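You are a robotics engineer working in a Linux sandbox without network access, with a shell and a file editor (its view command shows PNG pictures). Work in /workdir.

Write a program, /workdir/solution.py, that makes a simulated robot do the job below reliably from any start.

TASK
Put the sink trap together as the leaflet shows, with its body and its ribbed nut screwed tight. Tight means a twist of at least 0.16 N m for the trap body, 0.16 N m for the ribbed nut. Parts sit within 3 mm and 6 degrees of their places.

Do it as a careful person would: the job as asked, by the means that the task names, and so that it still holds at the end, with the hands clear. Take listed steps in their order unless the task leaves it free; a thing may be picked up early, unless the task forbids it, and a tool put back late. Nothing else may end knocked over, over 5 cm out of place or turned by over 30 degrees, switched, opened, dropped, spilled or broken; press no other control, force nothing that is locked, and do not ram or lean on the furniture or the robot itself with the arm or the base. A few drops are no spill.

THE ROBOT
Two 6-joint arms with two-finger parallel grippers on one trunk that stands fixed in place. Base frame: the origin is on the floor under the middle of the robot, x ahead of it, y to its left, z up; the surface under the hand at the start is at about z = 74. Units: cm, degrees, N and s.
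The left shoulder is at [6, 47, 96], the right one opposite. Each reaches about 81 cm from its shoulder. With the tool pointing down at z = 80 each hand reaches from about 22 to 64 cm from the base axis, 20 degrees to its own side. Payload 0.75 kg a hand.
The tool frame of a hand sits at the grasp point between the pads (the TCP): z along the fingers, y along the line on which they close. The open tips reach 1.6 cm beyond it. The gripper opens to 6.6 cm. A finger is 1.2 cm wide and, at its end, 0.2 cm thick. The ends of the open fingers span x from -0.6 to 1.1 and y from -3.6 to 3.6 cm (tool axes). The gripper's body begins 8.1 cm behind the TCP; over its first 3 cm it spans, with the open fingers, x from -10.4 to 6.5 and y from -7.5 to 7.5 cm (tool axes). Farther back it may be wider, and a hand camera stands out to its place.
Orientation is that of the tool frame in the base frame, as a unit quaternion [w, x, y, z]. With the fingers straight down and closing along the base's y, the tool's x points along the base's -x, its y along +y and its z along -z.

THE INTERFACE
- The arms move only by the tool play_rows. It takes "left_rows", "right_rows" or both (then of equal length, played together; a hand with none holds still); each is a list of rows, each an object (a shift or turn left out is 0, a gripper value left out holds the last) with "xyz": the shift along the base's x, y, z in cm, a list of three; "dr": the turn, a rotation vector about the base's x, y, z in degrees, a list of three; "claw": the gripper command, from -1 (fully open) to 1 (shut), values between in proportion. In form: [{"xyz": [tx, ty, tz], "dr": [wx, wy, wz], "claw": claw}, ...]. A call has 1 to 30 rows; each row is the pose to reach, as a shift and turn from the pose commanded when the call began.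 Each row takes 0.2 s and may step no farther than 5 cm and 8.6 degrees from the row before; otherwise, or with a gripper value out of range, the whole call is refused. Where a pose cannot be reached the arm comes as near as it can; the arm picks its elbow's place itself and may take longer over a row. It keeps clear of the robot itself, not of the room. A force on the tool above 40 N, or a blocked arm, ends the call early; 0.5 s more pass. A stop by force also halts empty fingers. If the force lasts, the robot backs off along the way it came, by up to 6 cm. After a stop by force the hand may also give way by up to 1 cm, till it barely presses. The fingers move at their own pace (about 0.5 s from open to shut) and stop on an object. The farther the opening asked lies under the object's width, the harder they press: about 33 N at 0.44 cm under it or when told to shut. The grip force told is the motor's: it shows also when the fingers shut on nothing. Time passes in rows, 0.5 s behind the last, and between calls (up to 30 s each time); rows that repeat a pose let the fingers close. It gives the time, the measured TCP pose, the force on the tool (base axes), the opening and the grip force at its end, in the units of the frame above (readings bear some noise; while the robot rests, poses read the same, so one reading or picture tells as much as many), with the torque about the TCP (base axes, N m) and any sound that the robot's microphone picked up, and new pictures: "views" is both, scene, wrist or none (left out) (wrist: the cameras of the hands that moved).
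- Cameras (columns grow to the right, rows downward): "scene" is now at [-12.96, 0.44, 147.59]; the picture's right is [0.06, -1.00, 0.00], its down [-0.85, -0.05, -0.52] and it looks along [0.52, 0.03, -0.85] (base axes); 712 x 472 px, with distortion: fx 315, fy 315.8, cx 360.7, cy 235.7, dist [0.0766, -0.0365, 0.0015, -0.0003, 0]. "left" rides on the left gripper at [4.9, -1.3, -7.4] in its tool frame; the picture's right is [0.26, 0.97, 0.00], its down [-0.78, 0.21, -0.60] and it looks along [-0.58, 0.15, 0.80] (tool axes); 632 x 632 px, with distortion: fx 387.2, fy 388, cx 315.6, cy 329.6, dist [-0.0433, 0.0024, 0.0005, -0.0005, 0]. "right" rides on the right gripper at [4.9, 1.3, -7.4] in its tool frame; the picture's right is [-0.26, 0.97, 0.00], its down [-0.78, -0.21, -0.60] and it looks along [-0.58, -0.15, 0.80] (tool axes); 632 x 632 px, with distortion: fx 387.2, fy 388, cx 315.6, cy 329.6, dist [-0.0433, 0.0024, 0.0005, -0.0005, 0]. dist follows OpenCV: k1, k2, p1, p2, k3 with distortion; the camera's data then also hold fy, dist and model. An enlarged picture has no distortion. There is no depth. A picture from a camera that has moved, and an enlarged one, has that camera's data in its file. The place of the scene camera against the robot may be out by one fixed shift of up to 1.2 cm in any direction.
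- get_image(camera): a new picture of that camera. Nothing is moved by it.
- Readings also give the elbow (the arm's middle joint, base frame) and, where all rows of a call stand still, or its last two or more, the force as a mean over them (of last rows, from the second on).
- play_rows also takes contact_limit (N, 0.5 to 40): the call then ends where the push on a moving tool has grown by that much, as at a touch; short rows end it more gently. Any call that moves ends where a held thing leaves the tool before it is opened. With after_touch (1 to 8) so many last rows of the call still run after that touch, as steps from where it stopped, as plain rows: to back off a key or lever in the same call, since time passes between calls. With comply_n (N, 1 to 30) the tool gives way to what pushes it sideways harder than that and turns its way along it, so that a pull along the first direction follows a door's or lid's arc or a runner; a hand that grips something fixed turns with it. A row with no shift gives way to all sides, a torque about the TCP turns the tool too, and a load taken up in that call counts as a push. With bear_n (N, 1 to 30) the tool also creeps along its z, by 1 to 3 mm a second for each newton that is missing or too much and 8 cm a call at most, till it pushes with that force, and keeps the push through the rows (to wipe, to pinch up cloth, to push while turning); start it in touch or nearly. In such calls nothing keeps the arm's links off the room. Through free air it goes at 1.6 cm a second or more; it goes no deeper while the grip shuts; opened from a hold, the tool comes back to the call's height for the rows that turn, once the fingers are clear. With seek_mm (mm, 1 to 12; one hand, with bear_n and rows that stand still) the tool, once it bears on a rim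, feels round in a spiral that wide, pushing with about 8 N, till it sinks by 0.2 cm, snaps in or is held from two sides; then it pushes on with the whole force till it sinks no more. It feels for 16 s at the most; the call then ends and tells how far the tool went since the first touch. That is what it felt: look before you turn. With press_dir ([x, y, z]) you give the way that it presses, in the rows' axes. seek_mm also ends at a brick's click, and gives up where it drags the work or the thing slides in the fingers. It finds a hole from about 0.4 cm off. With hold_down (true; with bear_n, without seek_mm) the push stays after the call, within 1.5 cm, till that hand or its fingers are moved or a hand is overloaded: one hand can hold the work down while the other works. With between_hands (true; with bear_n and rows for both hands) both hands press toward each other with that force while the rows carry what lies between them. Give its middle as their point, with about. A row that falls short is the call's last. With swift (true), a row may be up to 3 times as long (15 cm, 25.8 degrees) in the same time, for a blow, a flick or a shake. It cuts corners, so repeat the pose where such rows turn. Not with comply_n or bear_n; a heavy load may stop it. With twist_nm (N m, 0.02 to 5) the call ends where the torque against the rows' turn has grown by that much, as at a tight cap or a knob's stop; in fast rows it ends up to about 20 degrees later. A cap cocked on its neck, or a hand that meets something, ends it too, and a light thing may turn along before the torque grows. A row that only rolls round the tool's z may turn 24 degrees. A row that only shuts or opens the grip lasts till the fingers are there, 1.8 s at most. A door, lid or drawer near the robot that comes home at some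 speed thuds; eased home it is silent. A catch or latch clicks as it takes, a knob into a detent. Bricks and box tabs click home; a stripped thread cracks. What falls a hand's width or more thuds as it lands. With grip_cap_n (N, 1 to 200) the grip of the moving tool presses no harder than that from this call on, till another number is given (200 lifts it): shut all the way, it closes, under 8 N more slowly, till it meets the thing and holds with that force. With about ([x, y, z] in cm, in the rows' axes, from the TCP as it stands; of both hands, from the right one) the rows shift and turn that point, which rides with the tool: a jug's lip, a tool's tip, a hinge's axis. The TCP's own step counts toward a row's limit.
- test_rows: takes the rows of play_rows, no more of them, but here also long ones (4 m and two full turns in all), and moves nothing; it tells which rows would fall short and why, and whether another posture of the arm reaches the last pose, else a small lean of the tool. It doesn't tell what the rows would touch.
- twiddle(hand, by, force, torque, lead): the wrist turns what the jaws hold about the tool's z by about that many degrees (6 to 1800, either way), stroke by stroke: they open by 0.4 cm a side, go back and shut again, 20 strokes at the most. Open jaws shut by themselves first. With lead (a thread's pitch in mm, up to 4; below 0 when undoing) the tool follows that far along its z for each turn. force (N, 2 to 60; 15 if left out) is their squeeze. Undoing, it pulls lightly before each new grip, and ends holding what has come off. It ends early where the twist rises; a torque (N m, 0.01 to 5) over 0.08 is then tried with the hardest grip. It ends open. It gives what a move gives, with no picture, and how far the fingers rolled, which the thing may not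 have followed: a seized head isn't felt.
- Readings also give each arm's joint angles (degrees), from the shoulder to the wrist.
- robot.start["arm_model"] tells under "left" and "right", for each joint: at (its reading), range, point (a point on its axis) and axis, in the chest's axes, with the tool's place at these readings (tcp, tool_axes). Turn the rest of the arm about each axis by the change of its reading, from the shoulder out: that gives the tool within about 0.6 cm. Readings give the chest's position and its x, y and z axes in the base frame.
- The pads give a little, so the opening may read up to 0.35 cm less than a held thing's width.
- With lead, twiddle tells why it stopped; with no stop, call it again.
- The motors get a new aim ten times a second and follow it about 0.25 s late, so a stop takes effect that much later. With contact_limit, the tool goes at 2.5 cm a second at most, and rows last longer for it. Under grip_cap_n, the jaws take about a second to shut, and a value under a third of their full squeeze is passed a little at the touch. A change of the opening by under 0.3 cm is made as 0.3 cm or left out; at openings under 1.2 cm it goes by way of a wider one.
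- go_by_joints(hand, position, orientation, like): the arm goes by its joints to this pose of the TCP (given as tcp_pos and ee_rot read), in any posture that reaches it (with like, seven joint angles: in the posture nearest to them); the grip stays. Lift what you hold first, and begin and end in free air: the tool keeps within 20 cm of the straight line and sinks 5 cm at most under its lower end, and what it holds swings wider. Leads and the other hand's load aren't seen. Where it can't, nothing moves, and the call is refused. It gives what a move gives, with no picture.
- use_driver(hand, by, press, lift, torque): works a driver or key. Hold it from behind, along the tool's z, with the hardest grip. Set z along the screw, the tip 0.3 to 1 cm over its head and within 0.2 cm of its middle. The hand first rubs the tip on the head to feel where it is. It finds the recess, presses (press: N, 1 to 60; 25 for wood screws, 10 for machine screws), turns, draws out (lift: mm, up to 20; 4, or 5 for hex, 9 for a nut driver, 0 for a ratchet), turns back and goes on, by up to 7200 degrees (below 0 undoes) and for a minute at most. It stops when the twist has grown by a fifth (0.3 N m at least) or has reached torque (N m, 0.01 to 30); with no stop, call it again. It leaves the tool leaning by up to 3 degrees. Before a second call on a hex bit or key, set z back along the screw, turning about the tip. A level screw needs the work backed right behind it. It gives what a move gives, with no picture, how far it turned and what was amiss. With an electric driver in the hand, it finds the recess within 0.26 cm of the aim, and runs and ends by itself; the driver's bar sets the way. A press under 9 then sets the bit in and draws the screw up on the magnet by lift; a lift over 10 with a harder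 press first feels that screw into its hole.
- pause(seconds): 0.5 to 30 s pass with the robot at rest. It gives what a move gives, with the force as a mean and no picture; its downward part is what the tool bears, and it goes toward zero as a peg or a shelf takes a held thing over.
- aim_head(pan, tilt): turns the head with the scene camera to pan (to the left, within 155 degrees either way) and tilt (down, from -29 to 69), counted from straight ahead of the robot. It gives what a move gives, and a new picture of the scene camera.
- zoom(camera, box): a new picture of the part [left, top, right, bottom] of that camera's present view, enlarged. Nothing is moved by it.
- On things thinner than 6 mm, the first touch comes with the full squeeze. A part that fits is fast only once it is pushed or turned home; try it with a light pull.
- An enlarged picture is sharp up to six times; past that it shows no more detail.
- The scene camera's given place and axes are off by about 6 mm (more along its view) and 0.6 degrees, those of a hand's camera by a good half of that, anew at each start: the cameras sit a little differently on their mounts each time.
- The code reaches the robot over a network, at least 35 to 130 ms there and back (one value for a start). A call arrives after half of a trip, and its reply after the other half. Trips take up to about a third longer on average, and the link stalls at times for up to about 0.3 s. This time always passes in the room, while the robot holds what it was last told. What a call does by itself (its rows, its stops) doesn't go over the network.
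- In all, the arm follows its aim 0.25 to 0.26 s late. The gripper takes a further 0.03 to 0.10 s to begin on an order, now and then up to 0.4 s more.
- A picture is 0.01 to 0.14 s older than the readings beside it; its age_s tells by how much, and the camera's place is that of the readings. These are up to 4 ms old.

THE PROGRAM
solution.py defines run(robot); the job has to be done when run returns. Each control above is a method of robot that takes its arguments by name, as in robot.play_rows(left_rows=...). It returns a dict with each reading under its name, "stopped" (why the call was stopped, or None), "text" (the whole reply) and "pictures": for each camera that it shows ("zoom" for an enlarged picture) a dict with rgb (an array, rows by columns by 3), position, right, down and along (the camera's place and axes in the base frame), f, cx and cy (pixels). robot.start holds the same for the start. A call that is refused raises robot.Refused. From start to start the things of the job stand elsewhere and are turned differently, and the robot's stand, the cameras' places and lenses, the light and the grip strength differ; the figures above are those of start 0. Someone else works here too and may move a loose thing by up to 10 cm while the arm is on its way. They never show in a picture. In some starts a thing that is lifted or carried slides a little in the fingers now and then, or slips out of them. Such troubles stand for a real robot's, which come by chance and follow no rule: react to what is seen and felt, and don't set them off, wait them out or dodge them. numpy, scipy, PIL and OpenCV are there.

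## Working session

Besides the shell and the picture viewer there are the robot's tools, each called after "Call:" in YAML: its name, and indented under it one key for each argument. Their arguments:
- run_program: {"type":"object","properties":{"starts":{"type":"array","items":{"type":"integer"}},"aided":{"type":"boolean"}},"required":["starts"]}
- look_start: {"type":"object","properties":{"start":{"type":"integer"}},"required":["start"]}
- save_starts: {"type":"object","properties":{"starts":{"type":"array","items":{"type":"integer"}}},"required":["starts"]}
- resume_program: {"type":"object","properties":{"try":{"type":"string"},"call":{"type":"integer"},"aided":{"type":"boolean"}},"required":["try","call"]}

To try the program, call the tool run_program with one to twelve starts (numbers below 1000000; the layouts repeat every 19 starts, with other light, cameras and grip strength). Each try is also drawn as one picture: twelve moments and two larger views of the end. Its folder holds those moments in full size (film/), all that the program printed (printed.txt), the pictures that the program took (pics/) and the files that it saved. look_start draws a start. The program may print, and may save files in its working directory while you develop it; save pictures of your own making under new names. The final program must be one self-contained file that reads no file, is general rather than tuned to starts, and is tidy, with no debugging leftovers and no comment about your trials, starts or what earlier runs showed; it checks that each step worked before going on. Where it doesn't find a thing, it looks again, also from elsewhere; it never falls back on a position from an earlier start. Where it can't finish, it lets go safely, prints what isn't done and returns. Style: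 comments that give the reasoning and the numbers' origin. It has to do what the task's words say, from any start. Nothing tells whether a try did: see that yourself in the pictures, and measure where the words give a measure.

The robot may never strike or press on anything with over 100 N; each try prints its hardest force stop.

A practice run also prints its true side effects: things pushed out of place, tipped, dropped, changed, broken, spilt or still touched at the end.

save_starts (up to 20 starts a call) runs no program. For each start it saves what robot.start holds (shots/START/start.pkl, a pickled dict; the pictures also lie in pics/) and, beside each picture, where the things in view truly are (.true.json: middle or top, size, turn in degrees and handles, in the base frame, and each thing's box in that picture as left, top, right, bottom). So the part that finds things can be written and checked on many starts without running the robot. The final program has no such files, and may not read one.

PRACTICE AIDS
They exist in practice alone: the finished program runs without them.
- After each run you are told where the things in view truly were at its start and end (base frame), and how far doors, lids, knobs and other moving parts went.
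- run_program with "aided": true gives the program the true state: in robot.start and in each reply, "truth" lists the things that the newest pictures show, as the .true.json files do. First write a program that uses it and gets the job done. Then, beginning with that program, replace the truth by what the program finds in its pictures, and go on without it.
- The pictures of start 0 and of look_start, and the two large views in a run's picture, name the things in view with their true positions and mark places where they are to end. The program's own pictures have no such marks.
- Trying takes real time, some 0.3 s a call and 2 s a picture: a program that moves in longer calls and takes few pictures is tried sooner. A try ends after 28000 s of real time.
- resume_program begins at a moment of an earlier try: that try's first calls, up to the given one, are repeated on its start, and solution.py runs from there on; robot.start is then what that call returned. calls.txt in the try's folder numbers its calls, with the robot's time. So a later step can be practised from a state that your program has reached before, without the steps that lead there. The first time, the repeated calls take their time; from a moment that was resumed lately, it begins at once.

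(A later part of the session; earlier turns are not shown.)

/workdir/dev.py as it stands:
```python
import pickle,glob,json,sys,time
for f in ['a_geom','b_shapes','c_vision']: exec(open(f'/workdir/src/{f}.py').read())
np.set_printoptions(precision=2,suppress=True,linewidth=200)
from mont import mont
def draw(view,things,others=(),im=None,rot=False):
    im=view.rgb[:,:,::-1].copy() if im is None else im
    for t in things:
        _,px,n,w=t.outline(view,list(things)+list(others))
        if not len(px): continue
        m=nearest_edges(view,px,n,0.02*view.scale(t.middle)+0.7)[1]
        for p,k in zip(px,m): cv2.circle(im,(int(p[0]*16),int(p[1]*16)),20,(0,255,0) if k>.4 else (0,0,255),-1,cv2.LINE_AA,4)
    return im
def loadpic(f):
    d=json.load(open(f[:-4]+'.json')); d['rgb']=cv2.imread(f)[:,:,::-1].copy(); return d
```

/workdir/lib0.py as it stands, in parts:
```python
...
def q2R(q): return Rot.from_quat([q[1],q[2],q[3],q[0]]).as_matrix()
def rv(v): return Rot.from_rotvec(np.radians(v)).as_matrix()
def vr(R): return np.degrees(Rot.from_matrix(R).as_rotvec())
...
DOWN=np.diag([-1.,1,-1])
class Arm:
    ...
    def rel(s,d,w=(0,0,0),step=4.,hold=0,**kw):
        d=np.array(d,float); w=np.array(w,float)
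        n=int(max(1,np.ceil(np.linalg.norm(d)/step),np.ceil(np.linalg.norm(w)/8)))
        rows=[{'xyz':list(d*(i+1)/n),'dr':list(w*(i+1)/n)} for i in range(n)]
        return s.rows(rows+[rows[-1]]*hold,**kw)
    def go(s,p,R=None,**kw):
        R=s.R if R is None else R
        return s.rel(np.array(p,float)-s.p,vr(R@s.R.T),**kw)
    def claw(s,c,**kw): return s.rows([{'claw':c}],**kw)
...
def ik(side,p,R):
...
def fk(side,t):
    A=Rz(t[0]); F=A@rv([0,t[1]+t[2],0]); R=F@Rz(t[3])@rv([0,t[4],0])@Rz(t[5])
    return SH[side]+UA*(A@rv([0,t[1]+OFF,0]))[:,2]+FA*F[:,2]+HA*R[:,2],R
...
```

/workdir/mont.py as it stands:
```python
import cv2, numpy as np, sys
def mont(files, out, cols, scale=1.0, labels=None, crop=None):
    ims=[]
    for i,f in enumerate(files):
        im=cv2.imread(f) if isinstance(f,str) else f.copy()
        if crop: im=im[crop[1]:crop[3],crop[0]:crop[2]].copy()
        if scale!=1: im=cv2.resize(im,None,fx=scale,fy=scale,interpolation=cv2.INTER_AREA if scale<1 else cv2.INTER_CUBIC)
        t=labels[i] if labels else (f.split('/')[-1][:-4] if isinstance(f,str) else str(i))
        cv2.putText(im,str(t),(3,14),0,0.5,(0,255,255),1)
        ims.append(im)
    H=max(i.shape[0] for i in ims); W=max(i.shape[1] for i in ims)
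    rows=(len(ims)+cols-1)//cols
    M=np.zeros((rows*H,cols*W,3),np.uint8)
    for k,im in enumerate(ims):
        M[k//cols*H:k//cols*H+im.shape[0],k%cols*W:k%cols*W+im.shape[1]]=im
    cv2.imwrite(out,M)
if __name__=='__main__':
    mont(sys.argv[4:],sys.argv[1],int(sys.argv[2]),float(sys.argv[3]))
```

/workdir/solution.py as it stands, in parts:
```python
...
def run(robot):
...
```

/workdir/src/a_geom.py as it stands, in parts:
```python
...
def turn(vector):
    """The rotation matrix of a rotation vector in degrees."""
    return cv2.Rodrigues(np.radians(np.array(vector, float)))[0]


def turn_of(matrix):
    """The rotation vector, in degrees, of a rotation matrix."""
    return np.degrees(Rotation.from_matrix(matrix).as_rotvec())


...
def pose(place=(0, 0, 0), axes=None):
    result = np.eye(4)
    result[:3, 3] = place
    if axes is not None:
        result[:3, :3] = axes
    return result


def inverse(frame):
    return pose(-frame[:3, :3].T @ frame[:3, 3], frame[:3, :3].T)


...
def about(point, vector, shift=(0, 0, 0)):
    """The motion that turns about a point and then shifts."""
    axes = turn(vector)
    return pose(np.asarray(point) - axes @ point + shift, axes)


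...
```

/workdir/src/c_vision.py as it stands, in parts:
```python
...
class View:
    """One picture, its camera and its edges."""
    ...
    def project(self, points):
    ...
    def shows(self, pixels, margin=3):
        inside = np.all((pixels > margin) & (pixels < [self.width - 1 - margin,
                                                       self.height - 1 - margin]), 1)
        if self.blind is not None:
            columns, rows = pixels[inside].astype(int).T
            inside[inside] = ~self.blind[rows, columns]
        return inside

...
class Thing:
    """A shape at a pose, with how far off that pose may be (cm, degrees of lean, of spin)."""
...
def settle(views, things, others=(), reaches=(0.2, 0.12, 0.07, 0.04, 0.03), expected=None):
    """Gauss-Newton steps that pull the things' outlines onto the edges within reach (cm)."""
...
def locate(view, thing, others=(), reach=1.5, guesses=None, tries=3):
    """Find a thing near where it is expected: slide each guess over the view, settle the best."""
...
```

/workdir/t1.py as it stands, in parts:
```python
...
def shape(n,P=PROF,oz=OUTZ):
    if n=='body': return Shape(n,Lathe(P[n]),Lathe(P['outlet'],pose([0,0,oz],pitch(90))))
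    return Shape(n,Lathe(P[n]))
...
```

```bash
cd /workdir; cat > t3.py <<'EOF'
from dev import *
import lib0
SH={s.name:s for s in PARTS}
def truepose(n,T):
    t=T[n]; c=np.array(t['centre'])
    if n!='body': return pose([c[0],c[1],t['foot_top_z'][0]])
    A=yaw(t['yaw'])@turn([90,0,0])@yaw(-11)
    return pose(c-A@[1.43,0,4],A)
def campose(v,T):
    names=[n for n in SH if n in T and v.shows(v.project(np.array(T[n]['centre'])),30)[0]]
    P0=truepose(names[0],T)
    th=Thing(SH[names[0]],P0,(2,6,6),[(SH[n],inverse(P0)@truepose(n,T)) for n in names[1:]])
    locate(v,th,reach=3,guesses=[about(th.middle,[0,0,a])@P0 for a in (-4,-2,0,2,4)]); 
    settle([v],[th],reaches=(.5,.4,.3,.2,.12,.07,.05),expected=[P0])
    return P0@inverse(th.pose),th,names   # read -> true
if __name__=='__main__':
  for D in sorted(glob.glob('runs/*'))[-4:]:
    LOG,T=pickle.load(open(D+'/data.pkl','rb')); print(D)
    for j in range(6):
        L=[l for l in LOG if l['tag'] and l['tag'][0]==j]
        t0=lib0.ik('right',L[1]['cp'],L[1]['cR'])
        lag=np.array([(lib0.ik('right',l['cp'],l['cR'])-lib0.ik('right',l['p'],l['R']))[j] for l in L])
        E=[]
        for l in L:
            if l['pic']:
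                C,th,nm=campose(View(l['pic']),T); F=pose(l['p'],l['R']); G=C@F
                E.append(lib0.ik('right',G[:3,3],G[:3,:3])-lib0.ik('right',l['p'],l['R']))
        if D==sorted(glob.glob('runs/*'))[-4]: print(j,lag)
        print(j,'half band',round((lag[1:6].mean()-lag[[0,13,15]].mean())/2,2),'true-read',E[0],'rev-fwd',E[1]-E[0])
    for l in LOG:
        if l['tag']=='post':
            C,th,nm=campose(View(l['pic']),T); F=pose(l['p'],l['R']); G=C@F
            print('  ',len(nm),round(th.match,2),G[:3,3]-l['p'],turn_of(C[:3,:3]),'tool',turn_of((inverse(F)@G)[:3,:3]))
EOF
python3 t3.py
```

```text
runs/007_start0
0 [-0.49 -0.08 -0.14 -0.06 -0.02 -0.17 -0.34 -0.25 -0.28 -0.33 -0.36 -0.2  -0.21 -0.23  0.09 -0.17]
0 half band 0.1 true-read [ 1.23  1.54 -1.58 -4.96  1.41  1.86] rev-fwd [ 0.04 -0.05  0.12 -0.02 -0.08  0.04]
1 [-1.9   0.48  0.77  0.85  0.79  1.    0.59  0.35  0.01 -0.28 -0.56 -0.88 -1.15 -1.42  1.13 -1.26]
1 half band 1.15 true-read [ 1.24  1.54 -1.58 -4.97  1.41  1.89] rev-fwd [ 0.01 -0.05  0.08  0.03 -0.08 -0.07]
2 [-0.56  0.09 -0.38 -0.23 -0.27 -0.29 -0.58 -0.53 -0.49 -0.51 -0.77 -0.71 -0.87 -0.76 -0.25 -1.31]
2 half band 0.33 true-read [ 1.21  1.39 -1.5  -4.88  1.3   1.77] rev-fwd [ 0.05  0.02  0.16 -0.09  0.02  0.07]
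3 [0.49 0.95 0.72 0.95 0.95 0.85 0.42 0.55 0.32 0.46 0.39 0.16 0.65 0.42 0.92 0.39]
3 half band 0.22 true-read [ 1.22  1.47 -1.5  -4.96  1.37  1.79] rev-fwd [ 0.01 -0.05  0.13  0.13 -0.1  -0.01]
4 [-0.59  0.56  0.37  0.63  0.15  0.38  0.14 -0.14 -0.12 -0.47 -0.06 -0.46 -0.41  0.04  0.94  0.23]
4 half band 0.26 true-read [ 1.21  1.4  -1.4  -4.91  1.25  1.74] rev-fwd [ 0.03  0.1  -0.13 -0.02  0.16  0.05]
5 [-0.44  0.11  0.05 -0.28  0.04 -0.18 -0.7  -0.82 -0.87 -0.78 -0.72 -0.47 -0.59 -0.68 -0.12 -0.47]
5 half band 0.24 true-read [ 1.22  1.42 -1.45 -5.    1.33  1.74] rev-fwd [ 0.03  0.03 -0.05  0.07  0.06  0.14]
   6 0.47 [ 0.7  -0.13 -0.52] [-3.68 -3.69  0.93] tool [ 5.05  1.35 -0.84]
   5 0.68 [ 0.47 -0.11 -0.42] [-3.34 -3.29  0.95] tool [-1.17 -4.56 -0.86]
   4 0.59 [ 0.75 -0.02 -0.5 ] [-3.49 -3.66  0.92] tool [ 1.44  4.87 -0.8 ]
   7 0.54 [ 0.61 -0.17 -0.45] [-3.77 -3.52 -0.25] tool [ 3.78 -3.48  0.42]
   4 0.27 [ 1.24 -1.21  1.83] [0.5  2.7  1.81] tool [-0.49  2.67 -1.85]
   6 0.54 [ 0.63 -0.32 -0.35] [-4.37 -1.39  1.67] tool [ 3.37  3.1  -1.67]
   4 0.63 [ 0.27  0.48 -0.42] [-3.01 -2.58  1.63] tool [ 2.65 -0.05 -3.37]
   7 0.53 [ 0.62 -0.15 -0.45] [-3.61 -3.35  0.84] tool [ 3.62 -3.33 -0.88]
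runs/007_start1
0 half band 0.24 true-read [-1.08 -0.09  0.55  1.13 -0.49  0.45] rev-fwd [ 0.55  0.08 -0.11  0.07  0.09 -0.  ]
1 half band 1.25 true-read [-0.83 -0.03  0.48  1.26 -0.42  0.4 ] rev-fwd [ 0.07  0.02  0.07 -0.13 -0.13  0.1 ]
2 half band 0.43 true-read [-0.77  0.08  0.04  1.11 -0.32  0.47] rev-fwd [ 0.01 -0.13  0.69  0.05 -0.13  0.04]
3 half band 0.26 true-read [-0.79 -0.06  0.55  0.78 -0.53  0.48] rev-fwd [-0.01  0.03 -0.08  0.74  0.11 -0.08]
4 half band 0.49 true-read [-0.88  0.05  0.33  1.32 -0.45  0.3 ] rev-fwd [ 0.11 -0.16  0.22 -0.19  0.45  0.19]
5 half band 0.25 true-read [-0.83 -0.02  0.47  1.22 -0.42  0.24] rev-fwd [ 0.01 -0.05  0.06 -0.04 -0.04  0.48]
   6 0.51 [ 0.03  0.01 -0.22] [-0.06  0.76 -1.57] tool [-0.66  0.42  1.56]
   5 0.7 [ 0.13 -0.41 -0.25] [ 0.6   0.75 -0.84] tool [0.36 0.91 0.82]
   6 0.31 [-0.14 -0.12 -0.2 ] [ 0.19  0.71 -2.2 ] tool [-0.52 -0.58  2.18]
   6 0.4 [ 0.03 -0.34 -0.29] [ 0.97  0.78 -0.51] tool [-0.98  0.8   0.46]
   3 0.75 [0.21 0.46 0.08] [ 0.49  0.88 -1.68] tool [-0.52  0.91  1.66]
   5 0.4 [-0.06  0.1  -0.13] [ 0.45  0.87 -2.3 ] tool [-0.97  0.01  2.3 ]
   4 0.38 [ 0.25 -0.69 -0.07] [ 0.18  1.68 -1.45] tool [-0.36  1.16  1.87]
   5 0.48 [ 0.36 -0.25 -0.21] [ 0.89  0.53 -0.91] tool [-0.88  0.52  0.92]
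runs/007_start26
0 half band 0.2 true-read [-0.53  0.34 -0.27  0.72  0.3  -1.51] rev-fwd [ 0.15 -0.09  0.14 -0.02 -0.11  0.04]
1 half band 1.25 true-read [-0.51  0.3  -0.26  0.82  0.29 -1.57] rev-fwd [-0.01  0.    0.03 -0.06  0.01  0.06]
2 half band 0.33 true-read [-0.54  0.34 -0.33  0.8   0.33 -1.58] rev-fwd [ 0.01  0.03  0.07 -0.01  0.02  0.02]
3 half band 0.29 true-read [-0.51  0.4  -0.35  0.69  0.36 -1.52] rev-fwd [ 0.04 -0.05  0.07  0.14 -0.07  0.05]
4 half band 0.39 true-read [-0.55  0.35 -0.3   0.81  0.1  -1.59] rev-fwd [ 0.04 -0.03  0.04 -0.07  0.3   0.06]
5 half band 0.22 true-read [-0.51  0.3  -0.24  0.76  0.31 -1.62] rev-fwd [ 0.03  0.03 -0.02 -0.01 -0.01  0.18]
   6 0.52 [-0.05 -0.05 -0.1 ] [-0.01  1.03  0.71] tool [-0.88  0.54 -0.72]
   6 0.63 [ 0.27 -0.3  -0.15] [0.08 1.01 0.89] tool [ 0.82  0.56 -0.91]
   6 0.57 [-0.19 -0.22 -0.07] [-0.06  0.97  0.74] tool [-0.87 -0.41 -0.75]
   6 0.57 [ 0.15 -0.11 -0.12] [0.33 1.02 1.21] tool [-0.31  0.98 -1.25]
   3 0.71 [0.13 0.06 0.05] [0.44 1.11 0.69] tool [-0.44  1.1  -0.71]
   5 0.44 [-0.19  0.06  0.03] [0.4  0.43 0.42] tool [-0.58 -0.12 -0.42]
   3 0.62 [ 0.11 -0.2  -0.11] [-0.67  0.47  0.4 ] tool [-0.01  0.79 -0.44]
   5 0.52 [ 0.15 -0.1  -0.14] [0.11 0.71 0.85] tool [-0.12  0.71 -0.86]
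runs/007_start30
0 half band 0.24 true-read [-0.15 -0.54  1.56 -0.96 -0.27  2.43] rev-fwd [ 0.14  0.09 -0.11 -0.04  0.06  0.05]
1 half band 1.17 true-read [-0.03 -0.52  1.45 -1.07 -0.25  2.55] rev-fwd [-0.03  0.03  0.08  0.08 -0.03 -0.11]
2 half band 0.43 true-read [-0.04 -0.41  1.29 -1.04 -0.14  2.52] rev-fwd [-0.37  0.82 -1.69  0.57  2.02 -0.83]
3 half band 0.26 true-read [-0.02 -0.45  1.42 -1.11 -0.17  2.54] rev-fwd [ 0.01 -0.12  0.19  0.1  -0.17 -0.09]
4 half band 0.38 true-read [-0.19  0.    0.45 -0.78  0.83  2.18] rev-fwd [ 0.16 -0.62  1.25 -0.25 -1.15  0.27]
5 half band 0.19 true-read [-0.05 -0.4   1.38 -1.05 -0.11  2.57] rev-fwd [-0.07  0.25 -0.6   0.15  0.64 -0.2 ]
   7 0.45 [ 0.26 -0.63 -0.35] [-1.68 -0.09 -2.51] tool [0.88 1.37 2.54]
   6 0.57 [ 0.   -0.42 -0.41] [-1.9  -0.21 -2.44] tool [ 0.84 -1.72  2.45]
   5 0.57 [ 0.35 -0.5  -0.37] [-1.7  -0.09 -2.68] tool [-0.75  1.44  2.73]
   7 0.6 [ 0.07 -0.52 -0.42] [-1.99 -0.29 -2.63] tool [ 1.94 -0.2   2.67]
   4 0.5 [ 0.7  -0.29  0.19] [-1.73  3.7  -3.22] tool [1.69 3.73 3.2 ]
   6 0.52 [ 0.03 -0.47 -0.32] [-1.37  0.41 -2.54] tool [0.32 1.35 2.57]
   4 0.57 [ 0.27 -0.48 -0.63] [-0.71  0.65 -2.57] tool [1.37 0.94 2.19]
   6 0.54 [ 0.   -0.73 -0.33] [-1.24 -0.53 -2.26] tool [ 1.27 -0.51  2.25]
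```

```bash
cd /workdir
cat > t4.py <<'EOF'
from lib0 import *
import glob
def jac(side,t):
    p,R=fk(side,t); J=[]
    for j in range(6):
        u=t.copy(); u[j]+=.01; p2,R2=fk(side,u); J.append(np.r_[(p2-p)/100,np.radians(vr(R2@R.T))]/np.radians(.01))
    return np.array(J).T
for D in sorted(glob.glob('runs/007*')):
    LOG,T=pickle.load(open(D+'/data.pkl','rb'))
    L=[l for l in LOG if isinstance(l['tag'],tuple)]
    lag=np.array([ik('right',l['cp'],l['cR'])-ik('right',l['p'],l['R']) for l in L])
    tau=np.array([-jac('right',ik('right',l['p'],l['R'])).T@np.r_[l['f'],l['t']] for l in L])
    out=[]
    for j in range(6):
        a,b=np.polyfit(lag[:,j],tau[:,j],1); out.append(f"k={a:.2f} r={np.corrcoef(lag[:,j],tau[:,j])[0,1]:.2f} [{tau[:,j].min():.2f},{tau[:,j].max():.2f}]")
    print(D,*out,sep=' | ')
    if D.endswith('t1'):
        for j in (0,1,2,4):
            s=slice(16*j,16*j+16); print(j,lag[s,j]); print(' ',tau[s,j]); print(' ',np.array([ik('right',l['p'],l['R'])[j] for l in L[s]]))
EOF
python3 t4.py
```

```text
runs/007_start0 | k=0.32 r=0.08 [-0.67,0.55] | k=0.47 r=0.35 [-2.47,1.81] | k=4.47 r=0.52 [-3.87,3.87] | k=0.14 r=0.21 [-0.30,0.20] | k=0.37 r=0.08 [-2.24,2.60] | k=0.00 r=0.01 [-0.06,0.07]
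runs/007_start1 | k=0.16 r=0.06 [-0.66,0.69] | k=0.70 r=0.53 [-2.70,1.49] | k=2.57 r=0.37 [-4.05,3.87] | k=0.04 r=0.07 [-0.21,0.23] | k=1.58 r=0.32 [-2.41,2.82] | k=0.06 r=0.37 [-0.05,0.05]
0 [-0.23  0.18  0.19  0.15  0.05  0.07 -0.2  -0.34 -0.32 -0.37 -0.28 -0.41 -0.48 -0.53  0.12 -0.33]
  [ 0.01 -0.52  0.46  0.08  0.36  0.12 -0.24 -0.15  0.01  0.17 -0.34  0.22  0.08 -0.2  -0.52 -0.22]
  [54.86 56.46 56.7  56.98 57.34 57.56 57.58 57.48 57.2  57.   56.66 56.55 56.36 56.16 58.51 56.96]
1 [-1.39  1.14  0.96  1.18  1.07  0.97  0.54  0.25 -0.06 -0.34 -0.61 -0.84 -1.16 -1.5   1.01 -1.42]
  [-0.27  0.62 -0.24  1.49  0.67  0.44  0.44 -0.34  0.65 -0.45  0.21 -1.84 -0.49 -1.31  0.99 -0.7 ]
  [29.62 29.5  29.98 30.05 30.46 30.87 31.   30.99 31.   30.98 30.94 30.87 30.89 30.93 32.02 32.05]
2 [-1.96 -0.84 -0.78 -0.73 -0.91 -0.87 -1.21 -1.4  -1.52 -1.52 -1.23 -1.36 -1.39 -1.4  -0.96 -1.69]
  [-1.65  3.87  2.41  3.35  3.74  3.27  0.17  1.65 -2.27 -2.39 -0.92 -0.69 -2.22 -2.06  3.42 -1.73]
  [76.   77.28 77.53 77.78 78.26 78.52 78.55 78.44 78.27 77.96 77.38 77.21 76.93 76.65 79.81 78.14]
4 [ 0.09  1.12  0.83  1.09  0.91  1.18  0.35  0.56  0.31  0.43 -0.02  0.11 -0.04  0.14  0.67 -0.07]
  [ 1.19  2.23  1.    1.6   0.7   2.49 -1.01  0.38  0.36  0.07 -0.71 -0.73 -0.59 -0.56 -1.01 -0.37]
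  [68.83 71.8  72.59 72.83 73.51 73.74 74.07 73.36 73.11 72.49 72.44 71.81 71.46 70.78 76.25 72.99]
runs/007_start26 | k=0.24 r=0.08 [-0.74,0.63] | k=0.38 r=0.29 [-2.75,1.87] | k=4.33 r=0.53 [-4.15,4.10] | k=0.30 r=0.35 [-0.26,0.21] | k=1.57 r=0.28 [-2.53,2.78] | k=0.03 r=0.18 [-0.07,0.06]
runs/007_start30 | k=0.87 r=0.32 [-0.79,0.69] | k=0.63 r=0.45 [-2.90,1.22] | k=4.04 r=0.55 [-4.03,3.90] | k=0.22 r=0.27 [-0.32,0.29] | k=1.10 r=0.21 [-2.28,2.92] | k=0.07 r=0.38 [-0.06,0.06]
```

```bash
cd /workdir; cat lib0.py > solution.py; cat >> solution.py <<'EOF'
LOG=[]
class CArm(Arm):
    def __init__(s,robot,side):
        super().__init__(robot,side); s.cp=s.p.copy(); s.cR=s.R.copy()
    def to(s,p,R,**kw):
        r=s.rel(np.array(p)-s.cp,vr(R@s.cR.T),**kw); s.cp=np.array(p,float); s.cR=R
    def J(s,ts,**kw):
        rows=[]
        for t in ts:
            p,R=fk(s.side,t); rows.append({'xyz':list(p-s.cp),'dr':list(vr(R@s.cR.T))})
        s.rows(rows,**kw); s.cp,s.cR=p,R
    @property
    def th(s): return ik(s.side,s.p,s.R)
    @property
    def cth(s): return ik(s.side,s.cp,s.cR)
F=open('log.txt','w')
def P(*a): print(*a,file=F,flush=True)
def run(robot):
    L=CArm(robot,'left'); A=CArm(robot,'right')
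    p0=np.array([33,-8,86.]); t0=ik('right',p0,DOWN); A.to(p0,DOWN)
    S=np.array([1,1,1,1,-1,1.]); BACK=np.array([1.3,2.9,1.8,1.5,1.7,1.4])
    rng=np.random.default_rng(0)
    for n,ease in ((2,0),(6,0),(12,0),(8,1)):
        E=[];EC=[]
        for i in range(8):
            t=t0+rng.uniform(-.3,.3,6); b=t-S*BACK; c=A.cth
            f=np.arange(1,n+1)/n
            if ease: f=1-(1-f)**2
            A.J([(c+b)/2,b,b,b]+[b+(t-b)*k for k in f])
            E.append(t-A.th); EC.append(fk('right',t)[0]-A.p)
        P(n,ease,np.mean(E,0),np.std(E,0),np.std(EC,0))
    p1=A.p.copy(); A.rel([0,0,0]); P('rest',A.p-p1); A.rel([0,0,0],hold=5); P('rest',A.p-p1)
    P('creep'); 
    for i in range(14):
        a=A.th; A.J([A.cth+S*.04]); P(A.th-a)
    A.to([33,-8,82],DOWN); A.claw(1); A.to([33,-8,79],DOWN,step=.5)
    P('plain')
    for z in np.arange(78,71,-.7):
        A.to([33,-8,z],DOWN,step=.35,hold=2); P(round(z,1),A.p,vr(A.R@DOWN.T),A.last.get('right_mean force'),A.cth-A.th)
        if A.last['stopped']: break
    A.to([33,-8,82],DOWN); A.to([33,-8,76.5],DOWN,step=.5)
    P('shoulder only'); c=A.cth
    for k in np.arange(0,5,.6):
        A.J([c+[0,k,0.15*k,0,0,0]]*3); P(round(k,1),A.p,vr(A.R@DOWN.T),A.last.get('right_mean force'),A.cth-A.th)
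        if A.last['stopped']: break
    A.to([33,-8,82],DOWN); A.to([33,-8,77],DOWN,step=.5)
    for n in (3,10,20):
        A.rows([{}]*10,bear_n=n); P('bear',n,A.p,vr(A.R@DOWN.T),A.last.get('right_mean force'),A.last['text'].split('\n')[-1])
    A.rel([0,0,5]); P(A.p)
EOF
```

```text
(no output)
```

Call:
run_program:
  starts: [0]

```text
start 0: the program ran to its end; ended at 148 s after 76 calls; force stops 1, the hardest at 46 N; side effects: none; picture: runs/008_start0/film.png
truly, at the start (base frame, cm): dirt basket middle [37.0, 23.5, 78.2], turned -110.0 degrees; trap seal middle [29.5, 11.5, 75.8], turned -90.0 degrees; inlet pipe middle [50.6, 2.9, 79.0], turned 33.0 degrees; pipe washer middle [29.5, -18.5, 75.9], turned -90.0 degrees; waste socket middle [49.8, -4.6, 76.8], turned 69.0 degrees; waste grid middle [39.1, -20.7, 75.7], turned 122.0 degrees; waste stopper middle [40.8, -41.9, 76.4], turned 60.0 degrees; trap body middle [37.2, 7.7, 77.4], turned -85.0 degrees; ribbed nut middle [48.6, -31.0, 75.9], turned 177.0 degrees; trap bowl middle [42.0, -3.5, 77.6], turned -90.0 degrees; prep board middle [38.0, -3.5, 74.8], turned -90.0 degrees; leaflet middle [67.9, 5.2, 87.3], turned -92.0 degrees
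truly, at the end (base frame, cm): dirt basket middle [37.0, 23.5, 78.2], turned -110.0 degrees; trap seal middle [29.5, 11.5, 75.8], turned -90.0 degrees; inlet pipe middle [50.6, 2.9, 79.0], turned 33.0 degrees; pipe washer middle [29.5, -18.5, 75.9], turned -90.0 degrees; waste socket middle [49.8, -4.6, 76.8], turned 69.0 degrees; waste grid middle [39.1, -20.7, 75.7], turned 122.0 degrees; waste stopper middle [40.8, -41.9, 76.4], turned 60.0 degrees; trap body middle [37.2, 7.7, 77.5], turned -85.0 degrees; ribbed nut middle [48.6, -31.0, 75.9], turned 177.0 degrees; prep board middle [38.0, -3.5, 74.8], turned -90.0 degrees; trap bowl middle [42.0, -3.5, 77.6], turned -90.0 degrees; leaflet middle [67.9, 5.2, 87.3], turned -92.0 degrees
STOP stopped in row 3 (right hand): the force on the tool passed its limit at 46 N (the readings are from after the stop); the commanded pose is now the measured one
```

```bash
cd /workdir; D=$(ls -d runs/* | tail -1); cat $D/log.txt
```

```text
2 0 [-0.11  0.97 -0.48  0.9   0.14 -0.5 ] [0.1  0.14 0.23 0.12 0.19 0.15] [0.07 0.06 0.05]
6 0 [-0.13  0.82 -0.34  0.78  0.02 -0.49] [0.08 0.11 0.13 0.16 0.1  0.11] [0.06 0.06 0.05]
12 0 [-0.14  0.79 -0.35  0.91  0.06 -0.59] [0.09 0.07 0.12 0.09 0.1  0.11] [0.06 0.04 0.06]
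8 1 [-0.2   0.8  -0.46  0.91  0.18 -0.54] [0.07 0.08 0.17 0.11 0.14 0.21] [0.06 0.06 0.12]
rest [-0.06  0.   -0.12]
rest [-0.1   0.   -0.16]
creep
[-0.01 -0.01  0.03 -0.   -0.01 -0.01]
[-0.03  0.05 -0.04  0.11  0.06 -0.08]
[ 0.03 -0.02  0.12  0.18 -0.13  0.07]
[ 0.02  0.05  0.03 -0.07  0.01  0.05]
[ 0.01  0.02  0.04 -0.   -0.05  0.01]
[ 0.08 -0.01  0.19 -0.   -0.18 -0.03]
[-0.01  0.09 -0.11  0.03  0.18 -0.03]
[ 0.14  0.05  0.01  0.07 -0.16  0.22]
[ 0.    0.11 -0.02  0.21  0.04  0.26]
[ 0.    0.    0.06 -0.   -0.06  0.  ]
[ 0.08 -0.07  0.2  -0.   -0.14  0.08]
[ 0.07  0.04  0.14 -0.   -0.18  0.07]
[ 0.02  0.01  0.05 -0.   -0.06  0.02]
[-0.02  0.02  0.06  0.07 -0.18 -0.05]
plain
78.0 [32.93 -8.08 78.57] [ 0.11 -0.92  0.11] [1.17, 2.07, 3.82] [-0.31  1.14 -0.89  0.86  0.36 -0.71]
77.3 [32.93 -8.08 77.84] [ 0.23 -0.92  0.11] [1.28, 2.05, 3.78] [-0.28  1.16 -1.01  0.79  0.56 -0.65]
76.6 [32.91 -8.1  77.19] [ 0.11 -0.92  0.11] [1.09, 1.96, 4.02] [-0.31  1.22 -1.02  0.88  0.41 -0.75]
75.9 [32.91 -8.14 76.55] [ 0.11 -0.8   0.11] [-0.13, 0.85, 9.13] [-0.24  1.32 -1.07  0.77  0.3  -0.62]
75.2 [32.93 -8.13 76.53] [ 0.11 -0.92  0.11] [-3.9, -5.03, 20.01] [-0.27  2.15 -1.11  0.89 -0.44 -0.72]
74.5 [32.95 -8.11 76.51] [ 0.23 -0.92  0.34] [-6.19, -9.24, 32.28] [-0.24  3.01 -1.18  0.81 -1.12 -0.41]
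73.8 [33.02 -8.2  76.62] [ 0.11 -1.15  0.34] None [-0.21  4.09 -1.4   1.14 -1.96 -0.59]
shoulder only
0.0 [33.14 -7.81 79.98] [ 0.92 -1.6   0.34] [0.68, 1.3, 3.82] [-0.33  4.49 -0.55  0.99 -2.27 -0.56]
0.6 [33.01 -8.01 79.36] [ 0.46 -1.26  0.46] [0.05, 0.3, 3.14] [-0.31  4.48 -0.73  0.97 -1.97 -0.42]
1.2 [32.86 -8.22 78.94] [ 0.   -1.03  0.34] [0.42, 0.29, 3.39] [-0.35  4.74 -0.96  1.06 -1.81 -0.63]
1.8 [32.68 -8.45 78.46] [-0.69 -0.46  0.34] [-0.92, -1.09, 2.08] [-0.34  4.76 -0.9   0.95 -2.11 -0.56]
2.4 [32.48 -8.75 77.96] [-1.15 -0.11  0.34] [-0.09, 0.76, 3.38] [-0.32  5.03 -1.36  0.93 -1.8  -0.53]
3.0 [32.34 -9.05 77.33] [-1.95  0.34  0.46] [-0.51, -0.23, 2.9] [-0.29  4.89 -1.35  1.02 -1.9  -0.45]
3.6 [32.23 -9.21 76.95] [-2.29  0.69  0.46] [0.98, 1.87, 3.59] [-0.25  5.08 -1.37  0.92 -1.85 -0.35]
4.2 [32.12 -9.37 76.52] [-2.75  1.03  0.46] [-0.8, -1.33, 5.48] [-0.24  5.14 -1.28  0.89 -1.88 -0.33]
4.8 [32.12 -9.35 76.5 ] [-2.75  1.03  0.46] [-0.6, -1.17, 10.36] [-0.26  5.69 -1.14  0.89 -1.88 -0.34]
bear 3 [33.17 -7.72 78.56] [ 0.92 -1.49  0.34] [1.22, 1.82, 3.76] stops so far: 1, the hardest at 46 N
bear 10 [33.2  -7.65 76.57] [ 1.03 -1.49  0.46] [-2.37, -2.58, 10.47] stops so far: 1, the hardest at 46 N
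bear 20 [33.21 -7.64 76.56] [ 1.03 -1.6   0.46] [-7.08, -9.52, 22.21] stops so far: 1, the hardest at 46 N
[32.75 -8.39 78.39]
```

```bash
cd /workdir
cat lib0.py > solution.py; cat >> solution.py <<'EOF'
def run(robot):
    L=Arm(robot,'left'); R=Arm(robot,'right'); D=[]
    for A,y in ((L,25),(R,-25)):
        A.go([40,y,100],rv([0,25,0])@DOWN)
        for c in (-1,-.5,0,.5,.8,1,.8,.5,0,-.5,-1):
            r=A.rows([{'claw':c}]*4,**({'views':'wrist'} if len([d for d in D if d[0]==A.side])<5 else {}))
            if r['pictures']: D.append((A.side,A.w,r['pictures'][A.side],A.p,A.R))
            if A is L: print(c,A.w,end='; ')
    L.go([30,36,105],DOWN); R.go([30,-36,105],DOWN)
    s=robot.aim_head(pan=0,tilt=50)['pictures']['scene']
    pickle.dump((D,s),open('data.pkl','wb'))
EOF
```

```text
(no output)
```

Call:
run_program:
  starts: [6]
  aided: true

```text
start 6: the program ran to its end; ended at 41 s after 27 calls; force stops 0; side effects: none; picture: runs/009_start6/film.png
truly, at the start (base frame, cm): dirt basket middle [38.4, 33.5, 78.2], turned 126.0 degrees; trap seal middle [34.5, 16.5, 75.8], turned -90.0 degrees; inlet pipe middle [56.0, 38.6, 79.0], turned -144.0 degrees; pipe washer middle [34.5, -13.5, 75.9], turned -90.0 degrees; waste socket middle [50.5, -36.9, 76.8], turned -131.0 degrees; waste grid middle [51.5, -22.0, 75.7], turned 137.0 degrees; waste stopper middle [47.1, -5.8, 76.4], turned 10.0 degrees; trap body middle [48.4, 21.4, 77.4], turned -71.0 degrees; ribbed nut middle [38.2, -2.2, 75.9], turned -168.0 degrees; trap bowl middle [47.0, 1.5, 77.6], turned -90.0 degrees; prep board middle [43.0, 1.5, 74.8], turned -90.0 degrees; leaflet middle [72.3, 9.1, 87.3], turned -93.0 degrees
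truly, at the end (base frame, cm): dirt basket middle [38.4, 33.5, 78.2], turned 126.0 degrees; trap seal middle [34.5, 16.5, 75.8], turned -90.0 degrees; inlet pipe middle [56.0, 38.6, 79.0], turned -144.0 degrees; pipe washer middle [34.5, -13.5, 75.9], turned -90.0 degrees; waste socket middle [50.5, -36.9, 76.8], turned -131.0 degrees; waste grid middle [51.5, -22.0, 75.7], turned 137.0 degrees; waste stopper middle [47.1, -5.8, 76.4], turned 10.0 degrees; trap body middle [48.4, 21.4, 77.4], turned -71.0 degrees; ribbed nut middle [38.2, -2.2, 75.9], turned -168.0 degrees
-1 6.6; -0.5 5.01; 0 3.3; 0.5 1.71; 0.8 0.6; 1 0.0; 0.8 0.6; 0.5 1.59; 0 3.3; -0.5 4.89; -1 6.6;
```

```bash
cd /workdir; D=$(ls -d runs/* | tail -1); python3 - <<EOF
from dev import *
import lib0
D,s=pickle.load(open('$D/data.pkl','rb'))
def g(im): return np.clip(255*(im[:,:,::-1]/255.)**0.5,0,255).astype(np.uint8)
mont([g(D[i][2]['rgb']) for i in (0,2,4,5,7,9)],'v/m1.png',3,1,labels=[D[i][1] for i in (0,2,4,5,7,9)])
cv2.imwrite('v/m2.png',cv2.resize(s['rgb'][:,:,::-1],None,fx=1.5,fy=1.5))
for i in range(0,19,4):
    st=pickle.load(open(f'shots/{i}/start.pkl','rb'))
    for side in ('left','right'):
        v=View(st['pictures'][side]); M=inverse(pose(st[side+'_tcp_pos'],lib0.q2R(st[side+'_ee_rot'])))@v.read
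        print(i,side,M[:3,3],turn_of(M[:3,:3]),v.focal,v.centre,v.rgb.shape[:2],end=' | ')
    v=View(st['pictures']['scene']); print(v.focal,v.rgb.shape[:2],v.place)
print(st['pictures']['left'])
EOF
```

```text
0 left [ 4.91 -1.45 -7.42] [-31.05 -23.91  72.48] [387.2 388. ] [315.6 329.6] (632, 632) | 0 right [ 4.95  1.27 -7.42] [-25.62 -33.34 100.92] [387.2 388. ] [315.6 329.6] (632, 632) | [315.  315.8] (472, 712) [-12.96   0.44 147.59]
4 left [ 4.84 -1.45 -7.42] [-31.11 -23.88  72.41] [387.2 388. ] [315.6 329.6] (632, 632) | 4 right [ 4.96  1.25 -7.42] [-25.73 -33.4  100.73] [387.2 388. ] [315.6 329.6] (632, 632) | [352.9 353.9] (472, 712) [-12.87  -0.66 147.7 ]
8 left [ 4.8  -1.44 -7.41] [-31.11 -24.01  72.45] [387.2 388. ] [315.6 329.6] (632, 632) | 8 right [ 4.92  1.24 -7.43] [-25.7  -33.44 100.69] [387.2 388. ] [315.6 329.6] (632, 632) | [292.6 293.4] (472, 712) [-12.8   -0.9  147.79]
12 left [ 4.72 -1.33 -7.43] [-31.12 -24.    72.49] [387.2 388. ] [315.6 329.6] (632, 632) | 12 right [ 4.85  1.2  -7.45] [-25.58 -33.41 100.83] [387.2 388. ] [315.6 329.6] (632, 632) | [349.4 350.4] (472, 712) [-12.19   0.88 148.48]
16 left [ 4.94 -1.43 -7.4 ] [-31.33 -24.05  72.56] [387.2 388. ] [315.6 329.6] (632, 632) | 16 right [ 4.94  1.27 -7.42] [-25.82 -33.38 100.86] [387.2 388. ] [315.6 329.6] (632, 632) | [308.8 309.6] (472, 712) [-12.4    0.67 148.21]
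{'position': array([ 28.23,  11.19, 112.81]), 'right': array([-0.25,  0.97,  0.01]), 'down': array([0.78, 0.2 , 0.59]), 'along': array([ 0.57,  0.16, -0.8 ]), 'f': 387.2, 'cx': 315.6, 'cy': 329.6, 'fy': 388.0, 'dist': array([-0.04,  0.  ,  0.  , -0.  ,  0.  ]), 'model': 'radial', 'age_s': 0.033, 'rgb': array([[[ 38,  30,  23],
        [ 38,  31,  22],
        [ 34,  28,  19],
        ...,
        [127, 117, 101],
        [127, 117, 103],
        [128, 117, 103]],

       [[ 36,  27,  19],
        [ 36,  29,  20],
        [ 36,  29,  20],
        ...,
        [128, 117, 103],
        [128, 117, 104],
        [127, 117, 102]],

       [[ 35,  27,  18],
        [ 36,  29,  20],
        [ 35,  29,  20],
        ...,
        [130, 119, 106],
        [129, 119, 106],
        [130, 120, 106]],

       ...,

       [[191, 185, 170],
        [190, 184, 170],
        [191, 182, 169],
        ...,
        [ 41,  36,  32],
        [ 42,  37,  34],
        [ 43,  37,  35]],

       [[189, 181, 167],
        [194, 185, 172],
        [193, 184, 171],
        ...,
        [ 40,  36,  32],
        [ 40,  36,  32],
        [ 41,  36,  33]],

       [[189, 180, 167],
        [190, 181, 168],
        [190, 182, 170],
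        ...,
        [ 39,  37,  32],
        [ 39,  38,  33],
        [ 39,  37,  33]]], shape=(632, 632, 3), dtype=uint8)}
```

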